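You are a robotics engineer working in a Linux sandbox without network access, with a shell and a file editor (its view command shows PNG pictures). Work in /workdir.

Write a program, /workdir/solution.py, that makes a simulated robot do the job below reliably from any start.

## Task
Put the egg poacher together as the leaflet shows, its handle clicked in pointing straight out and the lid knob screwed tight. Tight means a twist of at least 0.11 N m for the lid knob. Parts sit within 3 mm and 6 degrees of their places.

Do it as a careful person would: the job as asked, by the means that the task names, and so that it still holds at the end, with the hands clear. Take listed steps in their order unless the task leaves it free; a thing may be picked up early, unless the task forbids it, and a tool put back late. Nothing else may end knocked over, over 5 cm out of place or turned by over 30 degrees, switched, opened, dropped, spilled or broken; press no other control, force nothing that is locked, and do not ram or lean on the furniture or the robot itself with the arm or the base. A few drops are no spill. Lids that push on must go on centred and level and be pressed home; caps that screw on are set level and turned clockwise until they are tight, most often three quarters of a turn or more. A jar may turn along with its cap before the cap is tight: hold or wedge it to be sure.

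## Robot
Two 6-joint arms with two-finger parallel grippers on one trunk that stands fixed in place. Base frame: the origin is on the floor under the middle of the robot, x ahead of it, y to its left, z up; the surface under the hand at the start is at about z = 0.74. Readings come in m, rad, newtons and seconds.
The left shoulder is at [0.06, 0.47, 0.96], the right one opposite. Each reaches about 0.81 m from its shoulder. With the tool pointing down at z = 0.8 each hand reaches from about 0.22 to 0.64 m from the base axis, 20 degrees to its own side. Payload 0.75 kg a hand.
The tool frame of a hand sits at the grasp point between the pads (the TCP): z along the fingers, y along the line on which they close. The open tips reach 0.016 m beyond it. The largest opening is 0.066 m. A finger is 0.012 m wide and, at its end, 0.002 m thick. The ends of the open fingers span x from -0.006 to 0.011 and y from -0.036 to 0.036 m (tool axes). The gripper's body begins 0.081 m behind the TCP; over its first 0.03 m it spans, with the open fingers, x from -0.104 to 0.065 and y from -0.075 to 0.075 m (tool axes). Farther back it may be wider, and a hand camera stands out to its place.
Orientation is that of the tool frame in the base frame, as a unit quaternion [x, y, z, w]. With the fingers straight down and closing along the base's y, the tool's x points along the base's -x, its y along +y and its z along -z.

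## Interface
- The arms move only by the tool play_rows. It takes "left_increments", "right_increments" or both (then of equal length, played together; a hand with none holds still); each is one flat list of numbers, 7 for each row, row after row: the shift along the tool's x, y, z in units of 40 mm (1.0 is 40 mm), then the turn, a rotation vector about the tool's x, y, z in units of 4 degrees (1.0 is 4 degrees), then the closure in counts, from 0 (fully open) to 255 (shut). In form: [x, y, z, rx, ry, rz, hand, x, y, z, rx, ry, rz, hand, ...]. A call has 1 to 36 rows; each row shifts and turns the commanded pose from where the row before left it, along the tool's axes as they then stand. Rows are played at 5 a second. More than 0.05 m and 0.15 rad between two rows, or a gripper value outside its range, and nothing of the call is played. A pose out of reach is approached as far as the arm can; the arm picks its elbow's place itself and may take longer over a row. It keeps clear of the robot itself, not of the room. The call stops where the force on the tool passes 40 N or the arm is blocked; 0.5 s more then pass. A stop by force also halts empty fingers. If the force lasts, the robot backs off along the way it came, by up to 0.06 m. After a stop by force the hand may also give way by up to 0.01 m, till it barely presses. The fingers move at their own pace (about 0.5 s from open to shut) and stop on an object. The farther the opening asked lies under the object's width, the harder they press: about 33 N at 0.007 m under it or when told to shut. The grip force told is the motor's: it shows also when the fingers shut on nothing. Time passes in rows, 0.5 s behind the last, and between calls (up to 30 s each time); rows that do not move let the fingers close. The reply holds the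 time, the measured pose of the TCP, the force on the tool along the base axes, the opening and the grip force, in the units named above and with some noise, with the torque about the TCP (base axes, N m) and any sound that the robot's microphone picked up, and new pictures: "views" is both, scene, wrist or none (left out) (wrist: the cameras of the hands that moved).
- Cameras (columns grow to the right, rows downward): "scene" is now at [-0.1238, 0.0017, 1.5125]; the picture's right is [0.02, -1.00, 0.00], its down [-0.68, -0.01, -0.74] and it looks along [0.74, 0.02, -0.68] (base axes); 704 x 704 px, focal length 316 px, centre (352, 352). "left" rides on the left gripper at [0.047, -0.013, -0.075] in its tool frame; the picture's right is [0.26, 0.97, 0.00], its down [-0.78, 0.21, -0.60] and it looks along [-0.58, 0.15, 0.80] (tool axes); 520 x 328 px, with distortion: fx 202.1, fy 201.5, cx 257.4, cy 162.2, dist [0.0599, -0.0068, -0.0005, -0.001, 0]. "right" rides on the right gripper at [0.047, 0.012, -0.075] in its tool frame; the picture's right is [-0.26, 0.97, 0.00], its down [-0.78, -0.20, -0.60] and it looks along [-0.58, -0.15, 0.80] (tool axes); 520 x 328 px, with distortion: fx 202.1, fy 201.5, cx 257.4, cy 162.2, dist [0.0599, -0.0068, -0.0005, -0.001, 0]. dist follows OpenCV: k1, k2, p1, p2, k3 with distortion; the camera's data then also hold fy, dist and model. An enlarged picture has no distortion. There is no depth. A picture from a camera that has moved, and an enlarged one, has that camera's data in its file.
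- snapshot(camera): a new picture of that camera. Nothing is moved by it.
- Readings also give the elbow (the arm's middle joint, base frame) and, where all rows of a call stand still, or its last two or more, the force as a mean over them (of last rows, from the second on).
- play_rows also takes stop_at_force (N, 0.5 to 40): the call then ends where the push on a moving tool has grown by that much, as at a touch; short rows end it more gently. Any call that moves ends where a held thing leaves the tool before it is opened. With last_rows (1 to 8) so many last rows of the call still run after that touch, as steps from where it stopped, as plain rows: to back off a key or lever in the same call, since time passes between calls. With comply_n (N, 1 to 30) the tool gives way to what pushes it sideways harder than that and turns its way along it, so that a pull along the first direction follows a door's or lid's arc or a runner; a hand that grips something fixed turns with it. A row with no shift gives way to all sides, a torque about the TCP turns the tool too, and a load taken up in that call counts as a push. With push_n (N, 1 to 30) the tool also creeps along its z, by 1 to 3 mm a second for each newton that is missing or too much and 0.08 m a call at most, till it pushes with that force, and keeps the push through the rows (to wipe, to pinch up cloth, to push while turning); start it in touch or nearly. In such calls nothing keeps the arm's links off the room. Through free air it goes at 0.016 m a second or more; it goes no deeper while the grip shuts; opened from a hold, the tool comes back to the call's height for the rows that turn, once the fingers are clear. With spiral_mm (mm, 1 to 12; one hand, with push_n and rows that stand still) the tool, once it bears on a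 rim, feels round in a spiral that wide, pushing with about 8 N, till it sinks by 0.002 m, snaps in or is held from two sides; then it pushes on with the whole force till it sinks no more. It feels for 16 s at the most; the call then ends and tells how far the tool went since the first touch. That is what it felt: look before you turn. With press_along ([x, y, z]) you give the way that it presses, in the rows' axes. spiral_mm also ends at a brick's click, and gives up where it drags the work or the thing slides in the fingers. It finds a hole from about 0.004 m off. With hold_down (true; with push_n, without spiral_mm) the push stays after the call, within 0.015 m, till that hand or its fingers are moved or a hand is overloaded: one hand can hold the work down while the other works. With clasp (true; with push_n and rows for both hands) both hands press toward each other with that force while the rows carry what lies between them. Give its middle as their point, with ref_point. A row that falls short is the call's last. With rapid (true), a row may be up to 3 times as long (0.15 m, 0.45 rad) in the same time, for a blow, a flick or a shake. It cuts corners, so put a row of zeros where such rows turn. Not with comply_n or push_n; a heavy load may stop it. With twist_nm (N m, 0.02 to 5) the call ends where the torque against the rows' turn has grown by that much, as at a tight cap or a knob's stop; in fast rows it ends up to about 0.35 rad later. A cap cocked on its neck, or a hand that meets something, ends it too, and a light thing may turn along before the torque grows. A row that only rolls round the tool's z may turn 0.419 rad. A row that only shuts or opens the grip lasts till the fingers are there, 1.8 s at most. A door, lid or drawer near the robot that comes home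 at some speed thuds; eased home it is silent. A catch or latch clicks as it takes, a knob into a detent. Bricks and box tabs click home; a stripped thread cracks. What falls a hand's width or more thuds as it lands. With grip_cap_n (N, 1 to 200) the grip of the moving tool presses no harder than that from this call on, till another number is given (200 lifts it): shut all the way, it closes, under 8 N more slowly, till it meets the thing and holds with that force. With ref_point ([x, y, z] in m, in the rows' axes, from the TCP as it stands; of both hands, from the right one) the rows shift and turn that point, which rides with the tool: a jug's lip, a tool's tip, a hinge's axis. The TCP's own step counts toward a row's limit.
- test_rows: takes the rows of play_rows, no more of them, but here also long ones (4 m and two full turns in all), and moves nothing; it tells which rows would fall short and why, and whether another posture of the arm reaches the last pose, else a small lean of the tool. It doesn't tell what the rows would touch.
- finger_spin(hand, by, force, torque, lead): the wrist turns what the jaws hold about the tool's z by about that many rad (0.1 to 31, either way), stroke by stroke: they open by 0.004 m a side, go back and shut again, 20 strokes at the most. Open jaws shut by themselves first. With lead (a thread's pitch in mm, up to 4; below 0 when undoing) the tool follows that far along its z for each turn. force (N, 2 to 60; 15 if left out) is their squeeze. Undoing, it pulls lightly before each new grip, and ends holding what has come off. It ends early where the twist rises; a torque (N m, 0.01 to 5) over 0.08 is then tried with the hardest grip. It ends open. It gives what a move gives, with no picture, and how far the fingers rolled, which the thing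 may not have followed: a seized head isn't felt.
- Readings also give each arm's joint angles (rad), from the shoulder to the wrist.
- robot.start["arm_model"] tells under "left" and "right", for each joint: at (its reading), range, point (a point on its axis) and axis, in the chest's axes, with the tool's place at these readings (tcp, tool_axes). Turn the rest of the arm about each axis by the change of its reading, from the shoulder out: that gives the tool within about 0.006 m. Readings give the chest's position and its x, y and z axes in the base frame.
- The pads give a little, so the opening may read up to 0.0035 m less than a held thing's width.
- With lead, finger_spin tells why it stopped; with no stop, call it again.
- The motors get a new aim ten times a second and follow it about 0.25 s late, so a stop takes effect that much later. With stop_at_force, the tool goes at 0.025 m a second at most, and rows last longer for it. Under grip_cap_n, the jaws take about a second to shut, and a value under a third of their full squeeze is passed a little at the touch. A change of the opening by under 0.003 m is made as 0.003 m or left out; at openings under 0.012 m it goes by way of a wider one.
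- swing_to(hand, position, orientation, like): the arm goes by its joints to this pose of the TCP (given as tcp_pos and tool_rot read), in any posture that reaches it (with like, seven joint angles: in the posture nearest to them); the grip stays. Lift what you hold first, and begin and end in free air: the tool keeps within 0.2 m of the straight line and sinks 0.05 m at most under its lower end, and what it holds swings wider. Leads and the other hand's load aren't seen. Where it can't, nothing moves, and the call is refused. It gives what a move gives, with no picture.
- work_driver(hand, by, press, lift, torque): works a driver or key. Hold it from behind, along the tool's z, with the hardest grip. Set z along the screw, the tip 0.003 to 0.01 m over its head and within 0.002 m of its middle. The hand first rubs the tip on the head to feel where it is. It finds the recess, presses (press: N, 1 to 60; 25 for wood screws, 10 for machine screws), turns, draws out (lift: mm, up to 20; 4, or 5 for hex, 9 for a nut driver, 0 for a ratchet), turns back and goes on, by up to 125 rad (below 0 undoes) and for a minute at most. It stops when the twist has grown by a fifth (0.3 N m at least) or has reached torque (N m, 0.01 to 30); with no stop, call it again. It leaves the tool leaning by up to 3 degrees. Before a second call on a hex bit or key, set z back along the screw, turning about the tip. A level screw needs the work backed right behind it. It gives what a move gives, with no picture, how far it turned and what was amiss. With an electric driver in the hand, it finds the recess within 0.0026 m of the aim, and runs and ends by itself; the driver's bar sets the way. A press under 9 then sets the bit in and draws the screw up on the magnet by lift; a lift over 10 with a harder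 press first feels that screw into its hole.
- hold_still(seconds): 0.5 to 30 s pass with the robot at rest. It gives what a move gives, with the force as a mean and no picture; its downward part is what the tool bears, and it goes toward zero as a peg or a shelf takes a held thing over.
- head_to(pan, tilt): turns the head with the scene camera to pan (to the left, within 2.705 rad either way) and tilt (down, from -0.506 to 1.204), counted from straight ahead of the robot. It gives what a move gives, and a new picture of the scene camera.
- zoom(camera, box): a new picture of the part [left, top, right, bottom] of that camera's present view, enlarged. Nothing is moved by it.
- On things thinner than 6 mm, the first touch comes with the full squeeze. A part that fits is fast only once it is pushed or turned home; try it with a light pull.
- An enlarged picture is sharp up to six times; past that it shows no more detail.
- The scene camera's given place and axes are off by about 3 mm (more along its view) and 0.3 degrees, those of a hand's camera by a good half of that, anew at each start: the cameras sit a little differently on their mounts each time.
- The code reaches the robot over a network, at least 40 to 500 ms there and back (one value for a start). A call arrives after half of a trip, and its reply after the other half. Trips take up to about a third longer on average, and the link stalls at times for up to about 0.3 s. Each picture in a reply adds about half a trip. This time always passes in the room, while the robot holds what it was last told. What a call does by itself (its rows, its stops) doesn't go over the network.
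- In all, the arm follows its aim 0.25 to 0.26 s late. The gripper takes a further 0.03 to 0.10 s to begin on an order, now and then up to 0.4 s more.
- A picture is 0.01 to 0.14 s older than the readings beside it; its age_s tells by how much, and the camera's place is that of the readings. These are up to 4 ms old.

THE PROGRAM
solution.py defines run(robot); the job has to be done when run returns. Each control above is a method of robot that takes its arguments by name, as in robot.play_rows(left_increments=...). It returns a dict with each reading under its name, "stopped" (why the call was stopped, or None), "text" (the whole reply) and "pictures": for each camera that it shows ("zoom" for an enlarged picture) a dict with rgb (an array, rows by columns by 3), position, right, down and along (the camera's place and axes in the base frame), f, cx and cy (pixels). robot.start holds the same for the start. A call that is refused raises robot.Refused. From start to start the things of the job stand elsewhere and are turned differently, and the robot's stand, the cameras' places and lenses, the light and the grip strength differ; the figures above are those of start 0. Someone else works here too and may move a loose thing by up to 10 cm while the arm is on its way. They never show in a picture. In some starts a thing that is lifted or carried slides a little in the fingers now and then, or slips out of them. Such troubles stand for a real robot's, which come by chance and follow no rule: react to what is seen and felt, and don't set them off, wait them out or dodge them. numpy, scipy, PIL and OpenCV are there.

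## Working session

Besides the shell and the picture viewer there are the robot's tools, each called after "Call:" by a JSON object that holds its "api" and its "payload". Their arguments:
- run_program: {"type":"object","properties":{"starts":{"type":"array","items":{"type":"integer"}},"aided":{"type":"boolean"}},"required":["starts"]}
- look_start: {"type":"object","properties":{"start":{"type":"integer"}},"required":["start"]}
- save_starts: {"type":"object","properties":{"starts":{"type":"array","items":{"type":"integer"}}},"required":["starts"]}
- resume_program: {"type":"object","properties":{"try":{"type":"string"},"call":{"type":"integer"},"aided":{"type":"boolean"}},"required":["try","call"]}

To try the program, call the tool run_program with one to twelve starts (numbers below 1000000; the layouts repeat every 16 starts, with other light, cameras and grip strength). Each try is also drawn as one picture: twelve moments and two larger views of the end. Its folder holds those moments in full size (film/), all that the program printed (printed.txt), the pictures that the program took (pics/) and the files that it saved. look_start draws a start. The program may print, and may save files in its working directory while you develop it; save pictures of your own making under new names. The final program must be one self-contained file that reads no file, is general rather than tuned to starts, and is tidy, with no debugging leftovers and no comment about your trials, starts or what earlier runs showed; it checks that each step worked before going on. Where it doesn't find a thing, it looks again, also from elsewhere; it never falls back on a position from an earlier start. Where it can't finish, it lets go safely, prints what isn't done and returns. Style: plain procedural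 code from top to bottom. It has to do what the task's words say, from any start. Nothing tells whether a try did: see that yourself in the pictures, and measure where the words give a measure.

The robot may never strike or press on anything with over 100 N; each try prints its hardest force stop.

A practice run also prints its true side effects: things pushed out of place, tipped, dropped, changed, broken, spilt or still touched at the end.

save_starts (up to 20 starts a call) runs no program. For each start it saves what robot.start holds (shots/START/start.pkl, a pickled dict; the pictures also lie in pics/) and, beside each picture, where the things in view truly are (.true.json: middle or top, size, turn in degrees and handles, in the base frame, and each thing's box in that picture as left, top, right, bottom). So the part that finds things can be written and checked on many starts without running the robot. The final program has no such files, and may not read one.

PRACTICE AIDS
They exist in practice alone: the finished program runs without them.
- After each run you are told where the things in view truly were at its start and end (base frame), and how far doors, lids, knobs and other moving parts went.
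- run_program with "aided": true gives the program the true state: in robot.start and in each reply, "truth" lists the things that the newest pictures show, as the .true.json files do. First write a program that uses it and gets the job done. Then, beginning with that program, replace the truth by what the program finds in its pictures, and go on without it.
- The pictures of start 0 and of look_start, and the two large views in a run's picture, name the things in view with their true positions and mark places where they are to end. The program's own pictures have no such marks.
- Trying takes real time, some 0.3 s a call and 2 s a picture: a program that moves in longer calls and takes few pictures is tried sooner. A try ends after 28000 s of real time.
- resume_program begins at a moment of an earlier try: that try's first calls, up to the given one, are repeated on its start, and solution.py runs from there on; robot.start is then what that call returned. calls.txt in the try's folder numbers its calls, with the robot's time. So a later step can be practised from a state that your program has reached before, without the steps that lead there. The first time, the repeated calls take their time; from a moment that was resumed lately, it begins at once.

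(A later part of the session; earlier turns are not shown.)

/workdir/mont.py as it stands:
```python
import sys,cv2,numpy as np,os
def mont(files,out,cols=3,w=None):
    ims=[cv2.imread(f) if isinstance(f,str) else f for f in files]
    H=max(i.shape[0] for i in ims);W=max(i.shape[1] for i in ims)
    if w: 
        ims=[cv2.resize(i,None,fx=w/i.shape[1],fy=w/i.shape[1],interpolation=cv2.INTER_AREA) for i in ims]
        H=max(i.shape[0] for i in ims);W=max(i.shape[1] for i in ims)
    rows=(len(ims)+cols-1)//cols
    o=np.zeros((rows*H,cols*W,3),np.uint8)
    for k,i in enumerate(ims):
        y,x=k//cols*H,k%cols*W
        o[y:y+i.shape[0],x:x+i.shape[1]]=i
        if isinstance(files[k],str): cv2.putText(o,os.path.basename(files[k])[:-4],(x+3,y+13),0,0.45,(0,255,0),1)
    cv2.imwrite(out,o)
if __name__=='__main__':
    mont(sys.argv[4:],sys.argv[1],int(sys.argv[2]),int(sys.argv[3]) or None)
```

Call:
{"api": "run_program", "payload": {"starts": [28,29,30,31,36,37,38,39,40,41,42,43]}}

```text
start 28: the program ran to its end; ended at 1147 s after 756 calls; force stops 0; side effects: none; picture: runs/027_start28/film.png
truly, at the start (base frame, m): poacher insert middle [0.636, 0.251, 0.766], turned 127.0 degrees; poaching cup middle [0.346, 0.03, 0.762], turned -173.0 degrees; poaching cup middle [0.328, 0.199, 0.762], turned -153.0 degrees; poaching cup middle [0.332, -0.077, 0.762], turned 16.0 degrees; poaching cup middle [0.436, 0.152, 0.774], turned 23.0 degrees; glass poacher lid middle [0.679, -0.492, 0.782], turned 41.0 degrees; lid knob middle [0.452, -0.183, 0.766], turned -90.0 degrees; pan handle middle [0.425, -0.387, 0.775], turned -90.0 degrees; beech pastry board middle [0.55, -0.12, 0.756], turned -90.0 degrees; poacher pan middle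 [0.59, -0.088, 0.781], turned -90.0 degrees
truly, at the end (base frame, m): poacher insert middle [0.489, -0.19, 0.808], turned 92.0 degrees; poaching cup middle [0.451, -0.155, 0.795], turned 138.0 degrees; poaching cup middle [0.453, -0.228, 0.795], turned -132.0 degrees; poaching cup middle [0.526, -0.226, 0.795], turned -43.0 degrees; poaching cup middle [0.524, -0.153, 0.795], turned 39.0 degrees; glass poacher lid middle [0.49, -0.19, 0.836], turned 57.0 degrees; lid knob middle [0.49, -0.19, 0.872], turned -97.0 degrees; pan handle middle [0.491, -0.374, 0.791], turned -89.0 degrees; pepper pot middle [0.305, -0.805, 0.773], turned -90.0 degrees; salt pot middle [0.305, -0.885, 0.773], turned -90.0 degrees
Mishap: the right hand does not get down to the knob
The egg poacher is put together.

start 29: the program ran to its end; ended at 1072 s after 692 calls; force stops 0; side effects: none; picture: runs/027_start29/film.png
truly, at the start (base frame, m): poacher insert middle [0.583, 0.272, 0.766], turned 1.0 degrees; poaching cup middle [0.401, 0.29, 0.774], turned 92.0 degrees; poaching cup middle [0.462, 0.084, 0.774], turned -164.0 degrees; poaching cup middle [0.329, 0.0, 0.762], turned 105.0 degrees; poaching cup middle [0.345, -0.314, 0.762], turned -92.0 degrees; glass poacher lid middle [0.605, -0.464, 0.785], turned 101.0 degrees; lid knob middle [0.405, -0.057, 0.766], turned 178.0 degrees; pan handle middle [0.425, -0.388, 0.775], turned -90.0 degrees; poacher pan middle [0.59, -0.088, 0.781], turned -90.0 degrees; beech pastry board middle [0.55, -0.12, 0.756], turned -90.0 degrees
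truly, at the end (base frame, m): poacher insert middle [0.45, -0.171, 0.808], turned 4.0 degrees; poaching cup middle [0.483, -0.131, 0.795], turned 50.0 degrees; poaching cup middle [0.415, -0.21, 0.795], turned -131.0 degrees; poaching cup middle [0.41, -0.137, 0.795], turned 139.0 degrees; poaching cup middle [0.489, -0.205, 0.795], turned -40.0 degrees; glass poacher lid middle [0.45, -0.171, 0.836], turned 104.0 degrees; lid knob middle [0.45, -0.171, 0.872], turned -152.0 degrees; pan handle middle [0.465, -0.354, 0.791], turned -85.0 degrees; pepper pot middle [0.305, -0.805, 0.773], turned -90.0 degrees; salt pot middle [0.305, -0.885, 0.773], turned -90.0 degrees
The egg poacher is put together.

start 30: the program ran to its end; ended at 1081 s after 649 calls; force stops 0; side effects: none; picture: runs/027_start30/film.png
truly, at the start (base frame, m): poacher insert middle [0.597, 0.249, 0.766], turned 7.0 degrees; poaching cup middle [0.416, 0.246, 0.774], turned -57.0 degrees; poaching cup middle [0.356, 0.122, 0.762], turned -54.0 degrees; poaching cup middle [0.346, -0.141, 0.762], turned 91.0 degrees; poaching cup middle [0.428, -0.312, 0.774], turned 92.0 degrees; glass poacher lid middle [0.62, -0.571, 0.785], turned 69.0 degrees; lid knob middle [0.343, -0.213, 0.754], turned 162.0 degrees; pan handle middle [0.425, -0.438, 0.775], turned -90.0 degrees; beech pastry board middle [0.55, -0.17, 0.756], turned -90.0 degrees; poacher pan middle [0.59, -0.138, 0.781], turned -90.0 degrees
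truly, at the end (base frame, m): poacher insert middle [0.482, -0.239, 0.808], turned 0.0 degrees; poaching cup middle [0.445, -0.276, 0.795], turned -135.0 degrees; poaching cup middle [0.518, -0.276, 0.795], turned -44.0 degrees; poaching cup middle [0.519, -0.203, 0.795], turned 48.0 degrees; poaching cup middle [0.445, -0.203, 0.795], turned 135.0 degrees; glass poacher lid middle [0.482, -0.239, 0.836], turned 71.0 degrees; lid knob middle [0.482, -0.239, 0.872], turned 65.0 degrees; pan handle middle [0.483, -0.423, 0.791], turned -90.0 degrees; pepper pot middle [0.305, -0.855, 0.773], turned -90.0 degrees
Mishap: the insert is not where it was
The egg poacher is put together.

start 31: the program ran to its end; ended at 1110 s after 693 calls; force stops 0; side effects: none; picture: runs/027_start31/film.png
truly, at the start (base frame, m): poacher insert middle [0.663, 0.245, 0.766], turned -68.0 degrees; poaching cup middle [0.362, 0.3, 0.762], turned 163.0 degrees; poaching cup middle [0.464, 0.119, 0.774], turned -110.0 degrees; poaching cup middle [0.351, -0.13, 0.762], turned -173.0 degrees; poaching cup middle [0.335, 0.152, 0.762], turned -148.0 degrees; glass poacher lid middle [0.607, -0.394, 0.785], turned 0.0 degrees; lid knob middle [0.328, 0.05, 0.754], turned -84.0 degrees; pan handle middle [0.425, -0.387, 0.775], turned -90.0 degrees; beech pastry board middle [0.55, -0.12, 0.756], turned -90.0 degrees; poacher pan middle [0.59, -0.088, 0.781], turned -90.0 degrees
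truly, at the end (base frame, m): poacher insert middle [0.462, -0.16, 0.808], turned -90.0 degrees; poaching cup middle [0.499, -0.124, 0.795], turned 44.0 degrees; poaching cup middle [0.425, -0.197, 0.795], turned -135.0 degrees; poaching cup middle [0.425, -0.124, 0.795], turned 135.0 degrees; poaching cup middle [0.498, -0.197, 0.795], turned -45.0 degrees; glass poacher lid middle [0.463, -0.159, 0.836], turned 8.0 degrees; lid knob middle [0.463, -0.159, 0.872], turned -93.0 degrees; pan handle middle [0.462, -0.344, 0.791], turned -90.0 degrees; pepper pot middle [0.305, -0.805, 0.773], turned -90.0 degrees; salt pot middle [0.305, -0.885, 0.773], turned -90.0 degrees
The egg poacher is put together.

start 36: the program ran to its end; ended at 1232 s after 780 calls; force stops 0; side effects: none; picture: runs/027_start36/film.png
truly, at the start (base frame, m): poacher insert middle [0.574, 0.191, 0.766], turned 68.0 degrees; poaching cup middle [0.372, 0.206, 0.767], turned 167.0 degrees; poaching cup middle [0.344, 0.004, 0.762], turned -96.0 degrees; poaching cup middle [0.432, -0.078, 0.774], turned 87.0 degrees; poaching cup middle [0.328, -0.223, 0.762], turned 96.0 degrees; glass poacher lid middle [0.667, -0.557, 0.782], turned 85.0 degrees; lid knob middle [0.337, -0.392, 0.754], turned -31.0 degrees; pan handle middle [0.425, -0.438, 0.775], turned -90.0 degrees; beech pastry board middle [0.55, -0.17, 0.756], turned -90.0 degrees; poacher pan middle [0.59, -0.138, 0.781], turned -90.0 degrees
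truly, at the end (base frame, m): poacher insert middle [0.495, -0.261, 0.808], turned 89.0 degrees; poaching cup middle [0.457, -0.297, 0.795], turned -136.0 degrees; poaching cup middle [0.531, -0.298, 0.795], turned -46.0 degrees; poaching cup middle [0.458, -0.224, 0.795], turned 136.0 degrees; poaching cup middle [0.532, -0.225, 0.795], turned 46.0 degrees; glass poacher lid middle [0.495, -0.262, 0.836], turned 90.0 degrees; lid knob middle [0.495, -0.262, 0.872], turned -36.0 degrees; pan handle middle [0.495, -0.446, 0.791], turned -91.0 degrees; pepper pot middle [0.305, -0.855, 0.773], turned -90.0 degrees
The egg poacher is put together.

start 37: the program ran to its end; ended at 1186 s after 689 calls; force stops 0; side effects: none; picture: runs/027_start37/film.png
truly, at the start (base frame, m): poacher insert middle [0.639, 0.143, 0.766], turned 92.0 degrees; poaching cup middle [0.383, -0.138, 0.762], turned -28.0 degrees; poaching cup middle [0.388, 0.191, 0.762], turned -85.0 degrees; poaching cup middle [0.411, 0.034, 0.762], turned 149.0 degrees; poaching cup middle [0.411, -0.26, 0.762], turned -6.0 degrees; glass poacher lid middle [0.687, -0.604, 0.784], turned 112.0 degrees; lid knob middle [0.419, -0.418, 0.754], turned -102.0 degrees; pan handle middle [0.475, -0.488, 0.775], turned -90.0 degrees; beech pastry board middle [0.6, -0.22, 0.756], turned -90.0 degrees; poacher pan middle [0.64, -0.188, 0.781], turned -90.0 degrees
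truly, at the end (base frame, m): poacher insert middle [0.506, -0.262, 0.808], turned 93.0 degrees; poaching cup middle [0.544, -0.298, 0.795], turned -42.0 degrees; poaching cup middle [0.54, -0.224, 0.795], turned 48.0 degrees; poaching cup middle [0.468, -0.228, 0.795], turned 138.0 degrees; poaching cup middle [0.47, -0.301, 0.795], turned -133.0 degrees; glass poacher lid middle [0.506, -0.262, 0.836], turned 121.0 degrees; lid knob middle [0.506, -0.262, 0.872], turned -110.0 degrees; pan handle middle [0.515, -0.446, 0.791], turned -87.0 degrees; pepper pot middle [0.355, -0.905, 0.773], turned -90.0 degrees
The egg poacher is put together.

start 38: the program ran to its end; ended at 1293 s after 776 calls; force stops 0; side effects: none; picture: runs/027_start38/film.png
truly, at the start (base frame, m): poacher insert middle [0.648, 0.272, 0.766], turned 81.0 degrees; poaching cup middle [0.454, 0.36, 0.774], turned -48.0 degrees; poaching cup middle [0.37, 0.204, 0.767], turned 99.0 degrees; poaching cup middle [0.431, -0.176, 0.774], turned -36.0 degrees; poaching cup middle [0.354, -0.058, 0.762], turned -60.0 degrees; glass poacher lid middle [0.644, -0.475, 0.783], turned -117.0 degrees; lid knob middle [0.364, -0.27, 0.754], turned -167.0 degrees; pan handle middle [0.425, -0.338, 0.775], turned -90.0 degrees; beech pastry board middle [0.55, -0.07, 0.756], turned -90.0 degrees; poacher pan middle [0.59, -0.038, 0.781], turned -90.0 degrees
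truly, at the end (base frame, m): poacher insert middle [0.473, -0.143, 0.808], turned 95.0 degrees; poaching cup middle [0.433, -0.109, 0.795], turned 141.0 degrees; poaching cup middle [0.506, -0.103, 0.795], turned 42.0 degrees; poaching cup middle [0.512, -0.177, 0.795], turned -39.0 degrees; poaching cup middle [0.438, -0.182, 0.795], turned -130.0 degrees; glass poacher lid middle [0.475, -0.141, 0.836], turned -99.0 degrees; lid knob middle [0.475, -0.141, 0.872], turned 162.0 degrees; pan handle middle [0.494, -0.325, 0.791], turned -83.0 degrees; pepper pot middle [0.305, -0.755, 0.773], turned -90.0 degrees; salt pot middle [0.305, -0.835, 0.773], turned -90.0 degrees
Mishap: the cup 2 is not where it was
The egg poacher is put together.

start 39: the program ran to its end; ended at 1519 s after 900 calls; force stops 0; side effects: none; picture: runs/027_start39/film.png
truly, at the start (base frame, m): poacher insert middle [0.586, 0.298, 0.766], turned 97.0 degrees; poaching cup middle [0.396, 0.339, 0.774], turned -175.0 degrees; poaching cup middle [0.432, 0.217, 0.774], turned -180.0 degrees; poaching cup middle [0.343, 0.161, 0.762], turned 88.0 degrees; poaching cup middle [0.418, -0.003, 0.774], turned 94.0 degrees; glass poacher lid middle [0.591, -0.427, 0.785], turned -107.0 degrees; lid knob middle [0.362, -0.153, 0.754], turned 22.0 degrees; pan handle middle [0.425, -0.338, 0.775], turned -90.0 degrees; beech pastry board middle [0.55, -0.07, 0.756], turned -90.0 degrees; poacher pan middle [0.59, -0.038, 0.781], turned -90.0 degrees
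truly, at the end (base frame, m): poacher insert middle [0.494, -0.152, 0.808], turned 88.0 degrees; poaching cup middle [0.455, -0.188, 0.795], turned -136.0 degrees; poaching cup middle [0.458, -0.115, 0.795], turned 134.0 degrees; poaching cup middle [0.532, -0.117, 0.795], turned 45.0 degrees; poaching cup middle [0.53, -0.19, 0.795], turned -45.0 degrees; glass poacher lid middle [0.493, -0.151, 0.836], turned -89.0 degrees; lid knob middle [0.493, -0.151, 0.872], turned -89.0 degrees; pan handle middle [0.496, -0.336, 0.791], turned -84.0 degrees; pepper pot middle [0.305, -0.755, 0.773], turned -90.0 degrees; salt pot middle [0.305, -0.835, 0.773], turned -90.0 degrees
Mishap: the cup 1 is not where it was
Mishap: the right hand was stopped: stopped in row 6 (right hand): the held thing left the tool; the commanded pose is now the measured one
The egg poacher is put together.

start 40: the program ran to its end; ended at 1333 s after 841 calls; force stops 0; side effects: none; picture: runs/027_start40/film.png
truly, at the start (base frame, m): poacher insert middle [0.625, 0.286, 0.766], turned -105.0 degrees; poaching cup middle [0.451, 0.131, 0.774], turned 111.0 degrees; poaching cup middle [0.346, 0.359, 0.762], turned -158.0 degrees; poaching cup middle [0.328, 0.1, 0.762], turned 156.0 degrees; poaching cup middle [0.398, -0.079, 0.774], turned -119.0 degrees; glass poacher lid middle [0.613, -0.434, 0.785], turned 108.0 degrees; lid knob middle [0.34, -0.324, 0.754], turned -88.0 degrees; pan handle middle [0.425, -0.338, 0.775], turned -90.0 degrees; beech pastry board middle [0.55, -0.07, 0.756], turned -90.0 degrees; poacher pan middle [0.59, -0.038, 0.781], turned -90.0 degrees
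truly, at the end (base frame, m): poacher insert middle [0.456, -0.128, 0.808], turned -93.0 degrees; poaching cup middle [0.417, -0.162, 0.795], turned -137.0 degrees; poaching cup middle [0.494, -0.093, 0.795], turned 42.0 degrees; poaching cup middle [0.421, -0.089, 0.795], turned 133.0 degrees; poaching cup middle [0.49, -0.166, 0.795], turned -48.0 degrees; glass poacher lid middle [0.456, -0.128, 0.836], turned 116.0 degrees; lid knob middle [0.456, -0.128, 0.872], turned -102.0 degrees; pan handle middle [0.45, -0.312, 0.791], turned -92.0 degrees; pepper pot middle [0.305, -0.755, 0.773], turned -90.0 degrees; salt pot middle [0.305, -0.835, 0.773], turned -90.0 degrees
Mishap: the right hand was stopped: stopped in row 5 (right hand): the held thing left the tool; the commanded pose is now the measured one
Mishap: the handle is not where it was
Mishap: the handle is not where it was
Mishap: the left hand was stopped: stopped in row 6 (left hand): the held thing left the tool; the commanded pose is now the measured one
The egg poacher is put together.

start 41: the program ran to its end; ended at 1122 s after 725 calls; force stops 0; side effects: none; picture: runs/027_start41/film.png
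truly, at the start (base frame, m): poacher insert middle [0.615, 0.231, 0.766], turned -98.0 degrees; poaching cup middle [0.432, 0.215, 0.774], turned 0.0 degrees; poaching cup middle [0.35, 0.184, 0.762], turned -94.0 degrees; poaching cup middle [0.329, 0.027, 0.762], turned -71.0 degrees; poaching cup middle [0.37, -0.136, 0.767], turned -123.0 degrees; glass poacher lid middle [0.567, -0.479, 0.785], turned -7.0 degrees; lid knob middle [0.342, -0.307, 0.754], turned -106.0 degrees; pan handle middle [0.425, -0.437, 0.775], turned -90.0 degrees; beech pastry board middle [0.55, -0.17, 0.756], turned -90.0 degrees; poacher pan middle [0.59, -0.138, 0.781], turned -90.0 degrees
truly, at the end (base frame, m): poacher insert middle [0.457, -0.129, 0.808], turned -87.0 degrees; poaching cup middle [0.418, -0.094, 0.795], turned 138.0 degrees; poaching cup middle [0.491, -0.09, 0.795], turned 47.0 degrees; poaching cup middle [0.495, -0.164, 0.795], turned -43.0 degrees; poaching cup middle [0.421, -0.168, 0.795], turned -133.0 degrees; glass poacher lid middle [0.458, -0.13, 0.836], turned 12.0 degrees; lid knob middle [0.458, -0.13, 0.872], turned -132.0 degrees; pan handle middle [0.466, -0.314, 0.791], turned -88.0 degrees; pepper pot middle [0.305, -0.855, 0.773], turned -90.0 degrees
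Mishap: the left hand was stopped: stopped in row 6 (left hand): the held thing left the tool; the commanded pose is now the measured one
Mishap: the right hand was stopped: stopped in row 6 (right hand): the held thing left the tool; the commanded pose is now the measured one
Mishap: the lid is not where it was
The egg poacher is put together.

start 42: the program ran to its end; ended at 1554 s after 909 calls; force stops 0; side effects: none; picture: runs/027_start42/film.png
truly, at the start (base frame, m): poacher insert middle [0.637, 0.258, 0.766], turned -92.0 degrees; poaching cup middle [0.342, 0.28, 0.762], turned 90.0 degrees; poaching cup middle [0.346, -0.018, 0.762], turned -5.0 degrees; poaching cup middle [0.428, 0.176, 0.774], turned -145.0 degrees; poaching cup middle [0.432, -0.029, 0.774], turned -180.0 degrees; glass poacher lid middle [0.696, -0.466, 0.784], turned -95.0 degrees; lid knob middle [0.419, -0.137, 0.766], turned 98.0 degrees; pan handle middle [0.425, -0.387, 0.775], turned -90.0 degrees; poacher pan middle [0.59, -0.088, 0.781], turned -90.0 degrees; beech pastry board middle [0.55, -0.12, 0.756], turned -90.0 degrees
truly, at the end (base frame, m): poacher insert middle [0.507, -0.205, 0.808], turned -85.0 degrees; poaching cup middle [0.546, -0.239, 0.795], turned -39.0 degrees; poaching cup middle [0.54, -0.166, 0.795], turned 52.0 degrees; poaching cup middle [0.473, -0.245, 0.795], turned -129.0 degrees; poaching cup middle [0.466, -0.171, 0.795], turned 140.0 degrees; glass poacher lid middle [0.507, -0.205, 0.836], turned -74.0 degrees; lid knob middle [0.507, -0.205, 0.872], turned 3.0 degrees; pan handle middle [0.521, -0.389, 0.791], turned -86.0 degrees; pepper pot middle [0.305, -0.805, 0.773], turned -90.0 degrees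; salt pot middle [0.305, -0.885, 0.773], turned -90.0 degrees
Mishap: the cup 2 does not show in the right hand
Mishap: the cup 2 is not to be seen
Mishap: the cup 2 is not where it was
The egg poacher is put together.

start 43: the program ran to its end; ended at 1009 s after 669 calls; force stops 0; side effects: none; picture: runs/027_start43/film.png
truly, at the start (base frame, m): poacher insert middle [0.629, 0.301, 0.766], turned 12.0 degrees; poaching cup middle [0.337, 0.099, 0.762], turned -47.0 degrees; poaching cup middle [0.372, 0.243, 0.767], turned -66.0 degrees; poaching cup middle [0.43, -0.087, 0.774], turned -148.0 degrees; poaching cup middle [0.336, -0.1, 0.762], turned -13.0 degrees; glass poacher lid middle [0.642, -0.448, 0.784], turned 135.0 degrees; lid knob middle [0.342, -0.254, 0.754], turned -112.0 degrees; pan handle middle [0.425, -0.338, 0.775], turned -90.0 degrees; poacher pan middle [0.59, -0.038, 0.781], turned -90.0 degrees; beech pastry board middle [0.55, -0.07, 0.756], turned -90.0 degrees
truly, at the end (base frame, m): poacher insert middle [0.49, -0.151, 0.808], turned -1.0 degrees; poaching cup middle [0.526, -0.189, 0.795], turned -43.0 degrees; poaching cup middle [0.528, -0.116, 0.795], turned 47.0 degrees; poaching cup middle [0.454, -0.114, 0.795], turned 136.0 degrees; poaching cup middle [0.453, -0.188, 0.795], turned -137.0 degrees; glass poacher lid middle [0.489, -0.152, 0.836], turned 149.0 degrees; lid knob middle [0.489, -0.152, 0.872], turned -112.0 degrees; pan handle middle [0.488, -0.336, 0.791], turned -90.0 degrees; pepper pot middle [0.305, -0.755, 0.773], turned -90.0 degrees; salt pot middle [0.305, -0.835, 0.773], turned -90.0 degrees
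Mishap: the cup 4 is not where it was
Mishap: the right hand was stopped: stopped in row 5 (right hand): the held thing left the tool; the commanded pose is now the measured one
The egg poacher is put together.
```

```bash
cd /workdir && ls runs/027_start39 && head -c 600 runs/027_start39/printed.txt; ls runs/027_start39/film | head -30; cat lg.sh fl.sh
```

```text
calls.pkl
calls.txt
d
film
film.png
log.txt
pics
printed.txt
solution.py
Mishap: the cup 1 is not where it was
Mishap: the right hand was stopped: stopped in row 6 (right hand): the held thing left the tool; the commanded pose is now the measured one
The egg poacher is put together.
00_0s.png
01_52s.png
02_94s.png
03_149s.png
04_244s.png
05_375s.png
06_514s.png
07_714s.png
08_884s.png
09_1090s.png
10_1274s.png
11_1519s.png
#!/bin/bash
# lg.sh rundir : log without the calls
grep -v '^ *#' /workdir/runs/$1*/log.txt | grep -v '> \(examine\|sight\|lower\|sink\|let_go\|take_hold\|bring\|survey\|is_in\|spot_pan\|check_seat\|track_pan\|miss\|single_out\|fetch\)' | sed -E 's/^ +//; s/ +/ /g; s/\[ /[/g; s/ \]/]/g; s/ax \[-?0\. -?0\.\] //; s/d\///' | cut -c1-${2:-170}
#!/bin/bash
# fl.sh run [from-pattern] [width]: full log, compacted
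sed -n "/${2:-.}/,\$p" /workdir/runs/$1*/log.txt | sed -E 's/^ +//; s/ +/ /g; s/\[ /[/g; s/ \]/]/g; s/ play [rl]//; s/ t[0-9]+//; s/.press_along.: \[[^]]*\]//; s/ax \[-?0\. -?0\.\] //; s/d\///; s/ g255//' | cut -c1-${3:-330}
```

```bash
cd /workdir; grep -nE "sits|single|PRINT|^> (put_on|click|draw|shift|tight)|^ *pan " runs/027_start39/log.txt | cut -c1-170 | head -120
```

```text
24:> shift cup 3 
79:> shift knob 
141:> draw_pan [ 475.9 -111.8  756.4] yaw -89.4 ax [0. 0.]
175:> draw_pan [473.2 -93.9 755.5] yaw -87.2 ax [0. 0.]
205:> shift lid 
263:> draw_pan [ 489.  -141.8  755.6] yaw -86.2 ax [0. 0.]
294:> click_in_handle
366:    > single_out  pan
367:      single pan 0.57 [-0.6 -0.8 -0.  -0.4]
368:    pan [ 501.3 -150.   755.8] yaw -90.3 ax [0. 0.] 0.59 
370:    d/047_sits_handle score 0.63 True [-2.5  0.2 -0.  -0.9 -0.8  3.5]
371:> shift insert
377:PRINT Mishap: the cup 1 is not where it was
387:    > single_out  pan
388:      single pan 0.59 [-0.6 -0.8 -0.  -0.3]
389:    pan [ 501.4 -150.   755.7] yaw -90.3 ax [0. 0.] 0.58 
391:    d/049_sits_handle score 0.61 True [-2.3 -0.8 -0.  -1.4 -0.9  3.2]
394:> shift insert
447:    > single_out  pan
448:      single pan 0.59 [-0.6 -0.8 -0.  -0.3]
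449:    pan [ 501.4 -150.   755.7] yaw -90.3 ax [0. 0.] 0.58 
451:    d/055_sits_handle score 0.59 True [-2.3 -0.6 -0.  -1.3 -0.9  3.3]
454:> shift insert
507:    > single_out  pan
508:      single pan 0.57 [-0.4 -0.7 -0.1 -0.4]
509:    pan [ 501.7 -149.9  755.6] yaw -90.4 ax [0. 0.] 0.58 
511:    d/061_sits_handle score 0.63 True [-2.1  0.3 -0.  -0.8 -1.   3.8]
514:> shift insert
566:    > single_out  pan
567:      single pan 0.57 [-0.4 -0.6 -0.1 -0.4]
568:    pan [ 501.7 -149.9  755.6] yaw -90.4 ax [0. 0.] 0.59 
570:    d/067_sits_handle score 0.62 True [-2.1 -0.4 -0.  -1.3 -0.9  3.3]
573:> put_on insert
577:      > single_out  pan
578:        single pan 0.71 [ 0. -0. -0. -0.]
582:      > single_out  pan
583:        single pan 0.68 [-0.  0. -0.  0.]
686:    > single_out  pan
687:      single pan 0.65 [-0.5 -0.1  0.  -0.5]
688:    pan [ 501.5 -150.1  755.6] yaw -91.0 ax [0. 0.] 0.64 
690:    d/081_sits_insert score 0.89 True [-0.9 -0.7 -0.1  0.1 -0.1 -0.2]
691:> put_on cup 2
695:      > single_out  insert
696:        single insert 0.77 [ 0.3  0.  -0.1  0.1]
700:      > single_out  insert
701:        single insert 0.70 [ 0.1 -0.  -0.1 -0.1]
764:    > single_out  pan
765:      single pan 0.65 [-1.  -0.2  0.  -0.6]
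766:    pan [ 501.5 -150.2  755.6] yaw -91.1 ax [0. 0.] 0.63 
767:  > single_out  insert
768:    single insert 0.79 [-0.  -0.6 -0.   0.4]
770:    d/089_sits_cup2 score 0.91 True [ 0.2 -0.4 -0.   0.1 -0.   2.1]
771:> put_on cup 3
775:      > single_out  insert
776:        single insert 0.74 [0.2 0.2 0.1 0.4]
780:      > single_out  insert
781:        single insert 0.74 [-0.1 -0.4  0.1 -0.2]
847:    > single_out  pan
848:      single pan 0.66 [-2.2 -1.1  0.   0.1]
849:    pan [ 501.5 -150.1  755.6] yaw -91.1 ax [0. 0.] 0.63 
850:  > single_out  insert
851:    single insert 0.74 [ 1.2  0.5  0.  -0.2]
853:    d/097_sits_cup2 score 0.92 True [ 0.2 -0.4 -0.   0.1 -0.1  2.5]
855:    d/098_sits_cup3 score 0.90 True [ 0.9 -0.2 -0.  -0.1  0.  -0.6]
856:> put_on cup 1
860:      > single_out  insert
861:        single insert 0.78 [ 0.  0. -0.  0.]
865:      > single_out  insert
866:        single insert 0.79 [-0.  0. -0. -0.]
944:    > single_out  pan
945:      single pan 0.66 [-1.4 -1.   0.   0.7]
946:    pan [ 501.5 -150.1  755.6] yaw -91.2 ax [0. 0.] 0.64 
947:  > single_out  insert
948:    single insert 0.76 [ 0.6  0.6 -0.1 -0.4]
950:    d/108_sits_cup2 score 0.90 True [ 0.2 -0.4 -0.   0.  -0.   2.5]
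952:    d/109_sits_cup3 score 0.89 True [ 1.  -0.2 -0.  -0.1 -0.  -0.7]
954:    d/110_sits_cup1 score 0.86 True [ 0.4 -0.7 -0.  -0.  -0.1  2.5]
955:> shift cup 4
1007:    > single_out  pan
1008:      single pan 0.65 [-1.  -0.6  0.  -0. ]
1009:    pan [ 501.5 -150.2  755.6] yaw -91.1 ax [0. 0.] 0.65 
1010:  > single_out  insert
1011:    single insert 0.86 [-0.   0.  -0.1 -0.1]
1013:    d/115_sits_cup2 score 0.90 True [ 0.2 -0.5 -0.   0.  -0.   2.5]
1015:    d/116_sits_cup3 score 0.90 True [ 1.1 -0.3 -0.  -0.  -0.  -0.5]
1017:    d/117_sits_cup1 score 0.86 True [ 0.5 -0.8 -0.   0.  -0.1  3. ]
1020:> put_on cup 4
1024:      > single_out  insert
1025:        single insert 0.81 [ 0.  -0.  -0.   0.2]
1029:      > single_out  insert
1030:        single insert 0.81 [-0. -0. -0.  0.]
1094:    > single_out  pan
1095:      single pan 0.64 [ 0.6  0.2 -0.   0.2]
1096:    pan [ 500.9 -150.7  755.6] yaw -91.4 ax [0. 0.] 0.63 
1097:  > single_out  insert
1098:    single insert 0.86 [-1.9 -0.9  0.  -0.2]
1100:    d/126_sits_cup2 score 0.91 True [ 0.3 -0.5 -0.   0.  -0.   2.6]
1102:    d/127_sits_cup3 score 0.90 True [ 1.2 -0.3 -0.  -0.1 -0.  -0.6]
1104:    d/128_sits_cup1 score 0.86 True [ 0.6 -0.8 -0.   0.  -0.1  2.7]
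1106:    d/129_sits_cup4 score 0.88 True [-0.4 -0.1 -0.  -0.   0.2  1.6]
1107:> put_on lid
1111:      > single_out  pan
1112:        single pan 0.52 [-0.5  0.2 -0.   0.6]
1116:      > single_out  pan
1117:        single pan 0.54 [ 1.  -0.8 -0.1  0. ]
1140:PRINT Mishap: the right hand was stopped: stopped in row 6 (right hand): the held thing left the tool; the commanded pose is now the measured one
1150:    > single_out  pan
1151:      single pan 0.66 [-1.  -0.7  0.   0.4]
1152:    pan [ 500.9 -150.7  755.6] yaw -91.0 ax [0. 0.] 0.64 
1153:  > single_out  insert
1154:    single insert 0.88 [ 0.   0.  -0.  -0.4]
1156:    d/134_sits_cup2 score 0.90 True [ 0.3 -0.5 -0.   0.  -0.   2.4]
1158:    d/135_sits_cup3 score 0.89 True [ 1.2 -0.3 -0.  -0.  -0.  -0.6]
1160:    d/136_sits_cup1 score 0.86 True [ 0.7 -0.8 -0.   0.  -0.1  2.9]
1162:    d/137_sits_cup4 score 0.88 True [-0.4 -0.  -0.   0.   0.1  1.9]
1165:> put_on lid
1169:      > single_out  pan
1170:        single pan 0.51 [ 0.1 -0.1 -0.   0.2]
1174:      > single_out  pan
1175:        single pan 0.52 [ 0.8 -0.6 -0.1 -0.2]
```

```bash
cd /workdir && sed -n 294,371p runs/027_start39/log.txt | sed -E 's/^ +//; s/ +/ /g; s/\[ /[/g; s/ \]/]/g; s/ play [rl]//; s/ t[0-9]+//; s/.press_along.: \[[^]]*\]//; s/d\///; s/ g255//' | cut -c1-230; ls runs/027_start39/d | sed -n '60,110p' | grep jpg | tr '\n' ' '
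```

```text
> click_in_handle
> put_on handle
> fetch handle
#207 n22 d[-61.2 374.1 -157.9] g0 -> [504.6 -262.2 900.6] yaw 96.0 ax [1.7 2.2] F[-8.6 -3.6 -1.3] M[0.1 -0.15 -0.01] op 66.1 
> sight right pan
039_see_pan score 0.69 [485.8 -147. 751.9] yaw -84.8 ax [0. 0.] moved [-4.4 -2.2 -3.9] [0. 0. -0.9] lean [-1.4 1.]
#209 n4 d[-1.8 2.9 -28.2] g0 -> [503.5 -257.5 874.5] yaw 96.6 ax [0.6 1.7] F[0.4 0.3 2.1] M[-0.03 0.12 0.] op 66.1 
> sight right pan
040_see_pan score 0.68 [485.1 -146.8 752.4] yaw -84.5 ax [0. 0.] moved [-0.6 0.2 0.5] [0. 0. 0.2] lean [-1.2 1.2]
> take_hold right handle 
#211 n7 d[-65.1 -13.4 -21.5] g0 -> [438.7 -274.2 842.5] yaw 90.6 ax [1.6 2.] F[6.9 4.4 -1.4] M[-0.07 0.19 -0.03] op 66.1 
> sight right handle
041_see_handle score 0.74 [425.7 -274.3 758.4] yaw -91.0 ax [0. 0.] moved [-14. 2.5 5.6] [0. 0. -0.6] lean [-1.2 1.2]
#213 n3 d[-10.7 3.3 -10.2] g0 -> [427.7 -273.2 832.9] yaw 89.5 ax [0.7 1.5] F[6.8 2.9 -1.8] M[-0.1 0.19 0.] op 66.1 
> sight right handle
042_see_handle score 0.72 [424.9 -274.6 760.2] yaw -89.2 ax [0. 0.] moved [-0.8 -0.3 1.7] [0. 0. 1.7] lean [-1.2 1.2]
#215 n4 d[0. 0. 0.] g106 -> [427.3 -272.8 833.] yaw 89.5 ax [0.7 1.5] F[5.2 1.8 -2.1] M[-0.02 0.07 0.] op 39.1 
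> lower right [424.9 -272.6 794.2] yaw 0.0 ax [-0. 0.] 
#216 n3 d[0.5 1.7 -11.6] g106 -> [429.8 -270.4 830.1] yaw 90.8 ax [-0.7 0.7] F[1.2 -0.2 1.9] M[-0.03 0.16 -0.02] op 39.1 
#217 n3 d[-2.4 -0.9 -10.7] g106 -> [425.9 -271.3 818.1] yaw 91.5 ax [0.7 1.5] F[-0.4 -1. 2.5] M[-0.05 0.03 -0.03] op 39.1 
#218 n2 d[0.6 -0.3 -7.2] g106 -> [426.6 -270.9 812.6] yaw 91.6 ax [0.6 1.5] F[-0.1 -0.1 2.] M[-0.09 0.19 -0.04] op 39.1 
#219 n2 d[-0.4 -0.9 -5.5] g106 -> [426.3 -270.9 806.5] yaw 91.7 ax [0.5 1.3] F[2.8 1.5 1.5] M[-0.11 0.14 0.02] op 39.1 
#220 n2 d[-0.5 -0.9 -3.7] g106 -> [426.6 -271.8 803.7] yaw 91.6 ax [0.2 1.2] F[0.7 1.3 2.4] M[-0.12 0.18 0.02] op 39.1 
#221 n2 d[-0.8 -0.3 -2.9] g106 -> [426.1 -272.2 801.7] yaw 91.6 ax [0.4 1.2] F[1.8 1.9 3.3] M[-0.04 0.11 0.01] op 39.1 
#222 n2 d[-0.6 -0.1 -2.5] g106 -> [425.7 -272.4 798.8] yaw 91.6 ax [0.4 1.2] F[1.5 0. 2.4] M[-0.11 0.17 0.01] op 39.1 
#223 n2 d[-0.5 -0.1 -2.5] g106 -> [425.8 -272.6 796.1] yaw 91.6 ax [0.4 1.2] F[1.1 0.4 3.1] M[-0.13 0.19 0.02] op 39.1 
#224 n2 d[-0.8 -0.1 -2.5] g106 -> [424.5 -273.2 792.] yaw 91.8 ax [0.7 1.6] F[0.2 0.5 2.9] M[-0.08 0.13 0.01] op 39.1 
short [-0.4 -0.6 -2.2]
#225 n4 d[0. 0. 0.] -> [424.9 -272.9 791.8] yaw 91.6 ax [0.7 1.4] F[1.3 1.9 6.] M[-0.28 0.06 -0.04] op 21.7 
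#226 n5 d[4.5 2.5 34.9] -> [420.4 -275.2 814.6] yaw 91.8 ax [2.2 2.3] F[-0.7 -0.4 -5.1] M[0.11 -0.16 0.04] op 21.7 
#227 n5 d[0.4 0.1 37.2] -> [421.6 -273.9 850.8] yaw 91.6 ax [0.8 1.5] F[2.7 0.8 -4.7] M[0.03 -0.06 0.03] op 21.7 
> sight_load right
043_load_handle score 0.78 grasp changed [-1.8 0.2 0.3] [-0.2 0. 0.7]
#229 n7 d[79.8 16.9 34.4] -> [503.8 -259.9 895.4] yaw 96.3 ax [-0.6 0.7] F[-6.8 -3.8 -2.6] M[0.14 -0.16 -0.01] op 21.7 
> spot_pan 0.0060
044_spot_pan score 0.70 0.70 [0.1 0.1 -0.]
> sight_load right
045_load_handle score 0.80 grasp changed [-0.1 -0.1 0.1] [0.1 -0. 0.1]
> lower right [496.4 -263.8 823.4] yaw -137.7 ax [0.1 -0.] 
#232 n3 d[-1.1 -0.9 -12.] -> [503.4 -261.1 884.4] yaw 96.5 ax [0.3 1.4] F[-5.3 -2.4 -1.1] M[0.05 0.21 0.] op 21.7 
#233 n3 d[-1.6 -0.2 -12.] -> [506.2 -260.3 874.] yaw 96.6 ax [0.1 1.5] F[-1.3 -0.2 0.] M[0.13 -0.03 -0.02] op 21.7 
#234 n3 d[-5.2 -1.4 -12.] -> [500.4 -262.2 862.] yaw 96.8 ax [0.5 1.6] F[1.2 0.6 1.1] M[-0.07 0.1 0.02] op 21.7 
#235 n3 d[-1.1 -0.2 -11.6] -> [499.5 -262.6 851.4] yaw 96.8 ax [0.3 1.4] F[1.4 0.6 1.4] M[-0.11 0.2 0.03] op 21.7 
#236 n3 d[-1.1 -0.2 -8.4] -> [497.6 -262.9 842.3] yaw 96.9 ax [0.9 1.8] F[-0.1 -0.2 1.9] M[0. 0.19 0.01] op 21.7 
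#237 n2 d[0.2 -0.2 -5.7] -> [498.5 -262.5 838.] yaw 96.8 ax [0.5 1.6] F[1.4 0.2 1.6] M[-0.02 0.19 -0.03] op 21.7 
#238 n2 d[-0.8 -0.6 -4.4] -> [497.3 -263. 833.6] yaw 96.9 ax [0.6 1.5] F[1.4 1.7 1.5] M[-0.11 0.19 -0.02] op 21.7 
#239 n2 d[-0.2 -0.3 -3.1] -> [497. -263. 830.2] yaw 96.9 ax [0.4 1.5] F[1.1 0.8 2.] M[-0.06 0.16 0.01] op 21.7 
#240 n2 d[-0.2 -0.4 -2.5] -> [496.8 -263.2 828.7] yaw 96.9 ax [0.6 1.5] F[1.9 0.8 1.6] M[-0.06 0.14 0.01] op 21.7 
#241 n2 d[-0.2 -0.3 -2.5] -> [496.9 -263.2 825.3] yaw 96.9 ax [0.6 1.5] F[1.7 0.9 1.5] M[-0.1 0.19 0.01] op 21.7 
#242 n2 d[-0.5 -0.5 -2.5] -> [495.9 -263.6 822.9] yaw 96.9 ax [0.4 1.5] F[1.9 1.3 1.2] M[-0.06 0.17 0.03] op 21.7 
short [-0.5 0.2 -0.5]
> sink right 0.0244
#243 n2 d[-0.3 -0.1 -2.5] -> [496.1 -263.4 820.4] yaw 96.9 ax [0.6 1.5] F[-0.1 1.1 2.1] M[-0.07 0.15 0.05] op 21.7 
#244 n2 d[-0.3 -0.1 -2.5] -> [496.3 -262.6 819.1] yaw 96.9 ax [0.3 1.2] F[2.9 2.4 3.] M[-0.02 0.13 0.03] op 21.7 
#245 n2 d[-0.3 -0.1 -2.5] -> [496.6 -261.6 818.5] yaw 96.9 ax [0.1 1.1] F[2.4 1.6 5.8] M[-0.01 0.12 0.01] op 21.7 
> is_in [496.3 -263.6 775.] yaw -84.5 ax [0. 0.]
> sight_load right
046_load_handle score 0.78 grasp changed [-0.1 -0.1 0.1] [0.1 -0.2 -0.1]
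off seat False [0.5 2.5 11.4 0.6 -0.5 0.1]
#247 n4 d[0. 0. 0.] -> [491.8 -267.3 808.] yaw 96.2 ax [-0.4 1.] F[2.1 -0.4 9.1] M[-0.02 0.22 -0.08] op 21.7 {'push_n': 6, , 'spiral_mm': 5} the right tool went since the first touch: [-0.0034, -0.0055, -0.0016]
> is_in [496.3 -263.6 775.] yaw -84.5 ax [0. 0.]
off seat True [-4. -3.1 0.9 0.7 -1. -0.6]
#248 n8 d[0. 0. 0.] -> [491.9 -266.8 808.] yaw 96.1 ax [-0.5 0.9] F[-0.4 -2. 15.] M[-0.22 0.51 -0.01] op 21.7 {'push_n': 14, } 
#249 n8 d[0. 0. 0.] -> [492.2 -266.9 806.6] yaw 96.4 ax [-0.6 1.] F[-2.1 -1.5 20.] M[-0.22 0.55 0.01] op 21.7 {'push_n': 20, } heard: snap
> let_go right
#250 n2 d[0. -0. 5.] -> [492.2 -266.8 806.6] yaw 96.5 ax [-0.6 1.] F[-3.8 -2.6 14.4] M[-0.17 0.03 -0.02] op 21.7 
#251 n4 d[0. 0. 0.] g109 -> [492.2 -266.5 806.9] yaw 96.5 ax [-0.6 1.2] F[-2.1 -1. -0.2] M[0.09 -0.12 -0.01] op 37.6 
#252 n9 d[6.6 3.1 69.2] g109 -> [484.9 -267.2 852.9] yaw 96.6 ax [2. 2.4] F[-1.1 0.2 -4.6] M[0.03 -0.17 0.03] op 37.6 
> survey
STATE 252 real 490s
#253 n20 d[-367.5 8. 187.5] g0 -> [221.5 -578.6 1045.] yaw -0.0 ax [1. -1.8] F[1.1 0.2 -4.] M[-0.12 -0.15 0.] op 65.7 
> track_pan 
> single_out pan
single pan 0.57 [-0.6 -0.8 -0. -0.4]
pan [501.3 -150. 755.8] yaw -90.3 ax [0. 0.] 0.59 
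> check_seat handle
047_sits_handle score 0.63 True [-2.5 0.2 -0. -0.9 -0.8 3.5]
> shift insert
031_see_lid.jpg 032_load_lid.jpg 033_load_lid.jpg 034_exam_pan.jpg 035_exam_lid.jpg 036_see_pan.jpg 037_see_pan.jpg 038_exam_pan.jpg 039_see_pan.jpg 040_see_pan.jpg 041_see_handle.jpg 042_see_handle.jpg 043_load_handle.jpg 044_spot_pan.jpg 045_load_handle.jpg 046_load_handle.jpg 047_sits_handle.jpg 048_see_cup1.jpg 049_sits_handle.jpg 050_exam_cup1.jpg 051_see_cup2.jpg 052_see_cup2.jpg 053_load_cup2.jpg 054_load_cup2.jpg 055_sits_handle.jpg 
```

```bash
cd /workdir && for s in 28 29 30 31 36 37 38 39 40 41 42 43; do echo -n "$s: "; grep -E "sits_handle" runs/027_start$s/log.txt | head -1 | sed -E 's/ +/ /g'; done; for s in 16 17 18 19 20 21 22 23 24 25 26 27; do echo -n "$s: "; grep -E "sits_handle" runs/026_start$s/log.txt | head -1 | sed -E 's/ +/ /g'; done
```

```text
28:  d/028_sits_handle score 0.81 True [ 0.1 0.6 -0. 0.6 0.1 0.4]
29:  d/031_sits_handle score 0.78 True [ 0.2 0.3 -0. 0.7 -0.1 0.4]
30:  d/027_sits_handle score 0.81 True [ 0.6 0.4 -0. 1. -0.3 0.5]
31:  d/026_sits_handle score 0.75 True [ 0. 0.6 -0. 0.7 -0.4 0.7]
36:  d/044_sits_handle score 0.77 True [ 0.7 0.5 -0. 1.1 0.4 -0.6]
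37:  d/027_sits_handle score 0.79 True [-0.1 0.5 -0. 0.8 -0.1 0.7]
38:  d/026_sits_handle score 0.81 True [-0.1 0.4 -0. 0.7 -0.3 0.8]
39:  d/047_sits_handle score 0.63 True [-2.5 0.2 -0. -0.9 -0.8 3.5]
40:  d/050_sits_handle score 0.73 True [-0. -0.6 -0. 0. -0.3 0.1]
41:  d/029_sits_handle score 0.83 True [ 1.3 0.5 -0. 1.1 -0.6 0. ]
42:  d/028_sits_handle score 0.77 True [ 0.7 0.7 -0. 1.1 0.4 -0.1]
43:  d/036_sits_handle score 0.82 True [-0.3 0.4 -0. 0.5 -0.4 1. ]
16:  d/033_sits_handle score 0.77 True [ 0.3 0.5 -0. 0.8 0.1 0.4]
17:  d/027_sits_handle score 0.81 True [ 0.9 1. -0. 1.6 0.1 -1.3]
18:  d/047_sits_handle score 0.78 True [ 0.5 0.3 -0. 0.9 -0.9 0.7]
19:  d/021_sits_handle score 0.73 True [ 0.6 -0.4 -0. -0.3 -1.1 2.6]
20:  d/021_sits_handle score 0.76 True [ 0.2 0.5 -0. 0.8 0.6 0.3]
21:  d/026_sits_handle score 0.76 True [ 0.2 0.4 -0. 0.9 0.8 0.3]
22:  d/031_sits_handle score 0.78 True [ 0.4 0.6 -0. 0.8 0.4 0.2]
23:  d/036_sits_handle score 0.82 True [ 0.6 0.5 -0. 1. -0.6 0.5]
24:  d/029_sits_handle score 0.74 True [ 0.4 -0.4 -0. -0.2 -0.1 -0.4]
25:  d/026_sits_handle score 0.79 True [ 0.4 0.3 -0. 0.8 -1. 0.7]
26:  d/029_sits_handle score 0.79 True [-0.2 0.3 -0. 0.3 -0.2 0.6]
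27:  d/026_sits_handle score 0.83 True [ 0.3 0.5 -0. 1.2 -0.3 0.7]
```

```bash
cd /workdir && grep -E "exam_pan|see_pan" runs/027_start39/log.txt | head -12 | cut -c1-200; python3 mont.py /tmp/m.png 3 520 runs/027_start39/d/{040_see_pan,044_spot_pan,046_load_handle,047_sits_handle,038_exam_pan,081_sits_insert}.jpg
```

```text
    d/001_exam_pan score 0.68 [596.  -27.9 756.3] yaw -89.4 ax [-0.  0.] 0.68
    d/014_exam_pan score 0.68 [596.  -27.9 756.2] yaw -89.4 ax [-0.  0.] 0.68
    d/022_exam_pan score 0.68 [595.9 -27.8 756.4] yaw -89.4 ax [-0.  0.] 0.68
      d/024_see_pan score 0.64 [591.  -30.9 750.5] yaw -89.4 ax [0. 0.] moved [-4.9 -3.  -5.9] [0. 0. 0.] lean [-1.8  0.7]
      d/025_see_pan score 0.66 [589.8 -29.5 749.1] yaw -89.5 ax [0. 0.] moved [-1.2  1.4 -1.5] [ 0.   0.  -0.1] lean [-1.5  1.2]
    d/026_exam_pan score 0.68 [ 477.2 -109.9  755.5] yaw -87.2 ax [-0.  0.] 0.68
      d/027_see_pan score 0.70 [ 471.  -110.   747.6] yaw -87.3 ax [0. 0.] moved [-6.2 -0.1 -7.9] [ 0.   0.  -0.1] lean [-2.6  2.6]
      d/028_see_pan score 0.68 [ 470.5 -111.2  748.6] yaw -87.2 ax [0. 0.] moved [-0.5 -1.2  1.1] [0. 0. 0.] lean [-2.4  2.4]
    d/029_exam_pan score 0.67 [485.  -97.8 755.6] yaw -86.2 ax [-0.  0.] 0.67
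    d/034_exam_pan score 0.67 [485.  -97.8 755.6] yaw -86.2 ax [-0.  0.] 0.67
      d/036_see_pan score 0.83 [479.2 -96.3 753.4] yaw -87.0 ax [0. 0.] moved [-5.8  1.4 -2.2] [ 0.   0.  -0.8] lean [-1.9  1.4]
      d/037_see_pan score 0.71 [479.2 -96.5 753. ] yaw -87.0 ax [0. 0.] moved [-0.  -0.1 -0.4] [ 0.  0. -0.] lean [-1.9  1.3]
```

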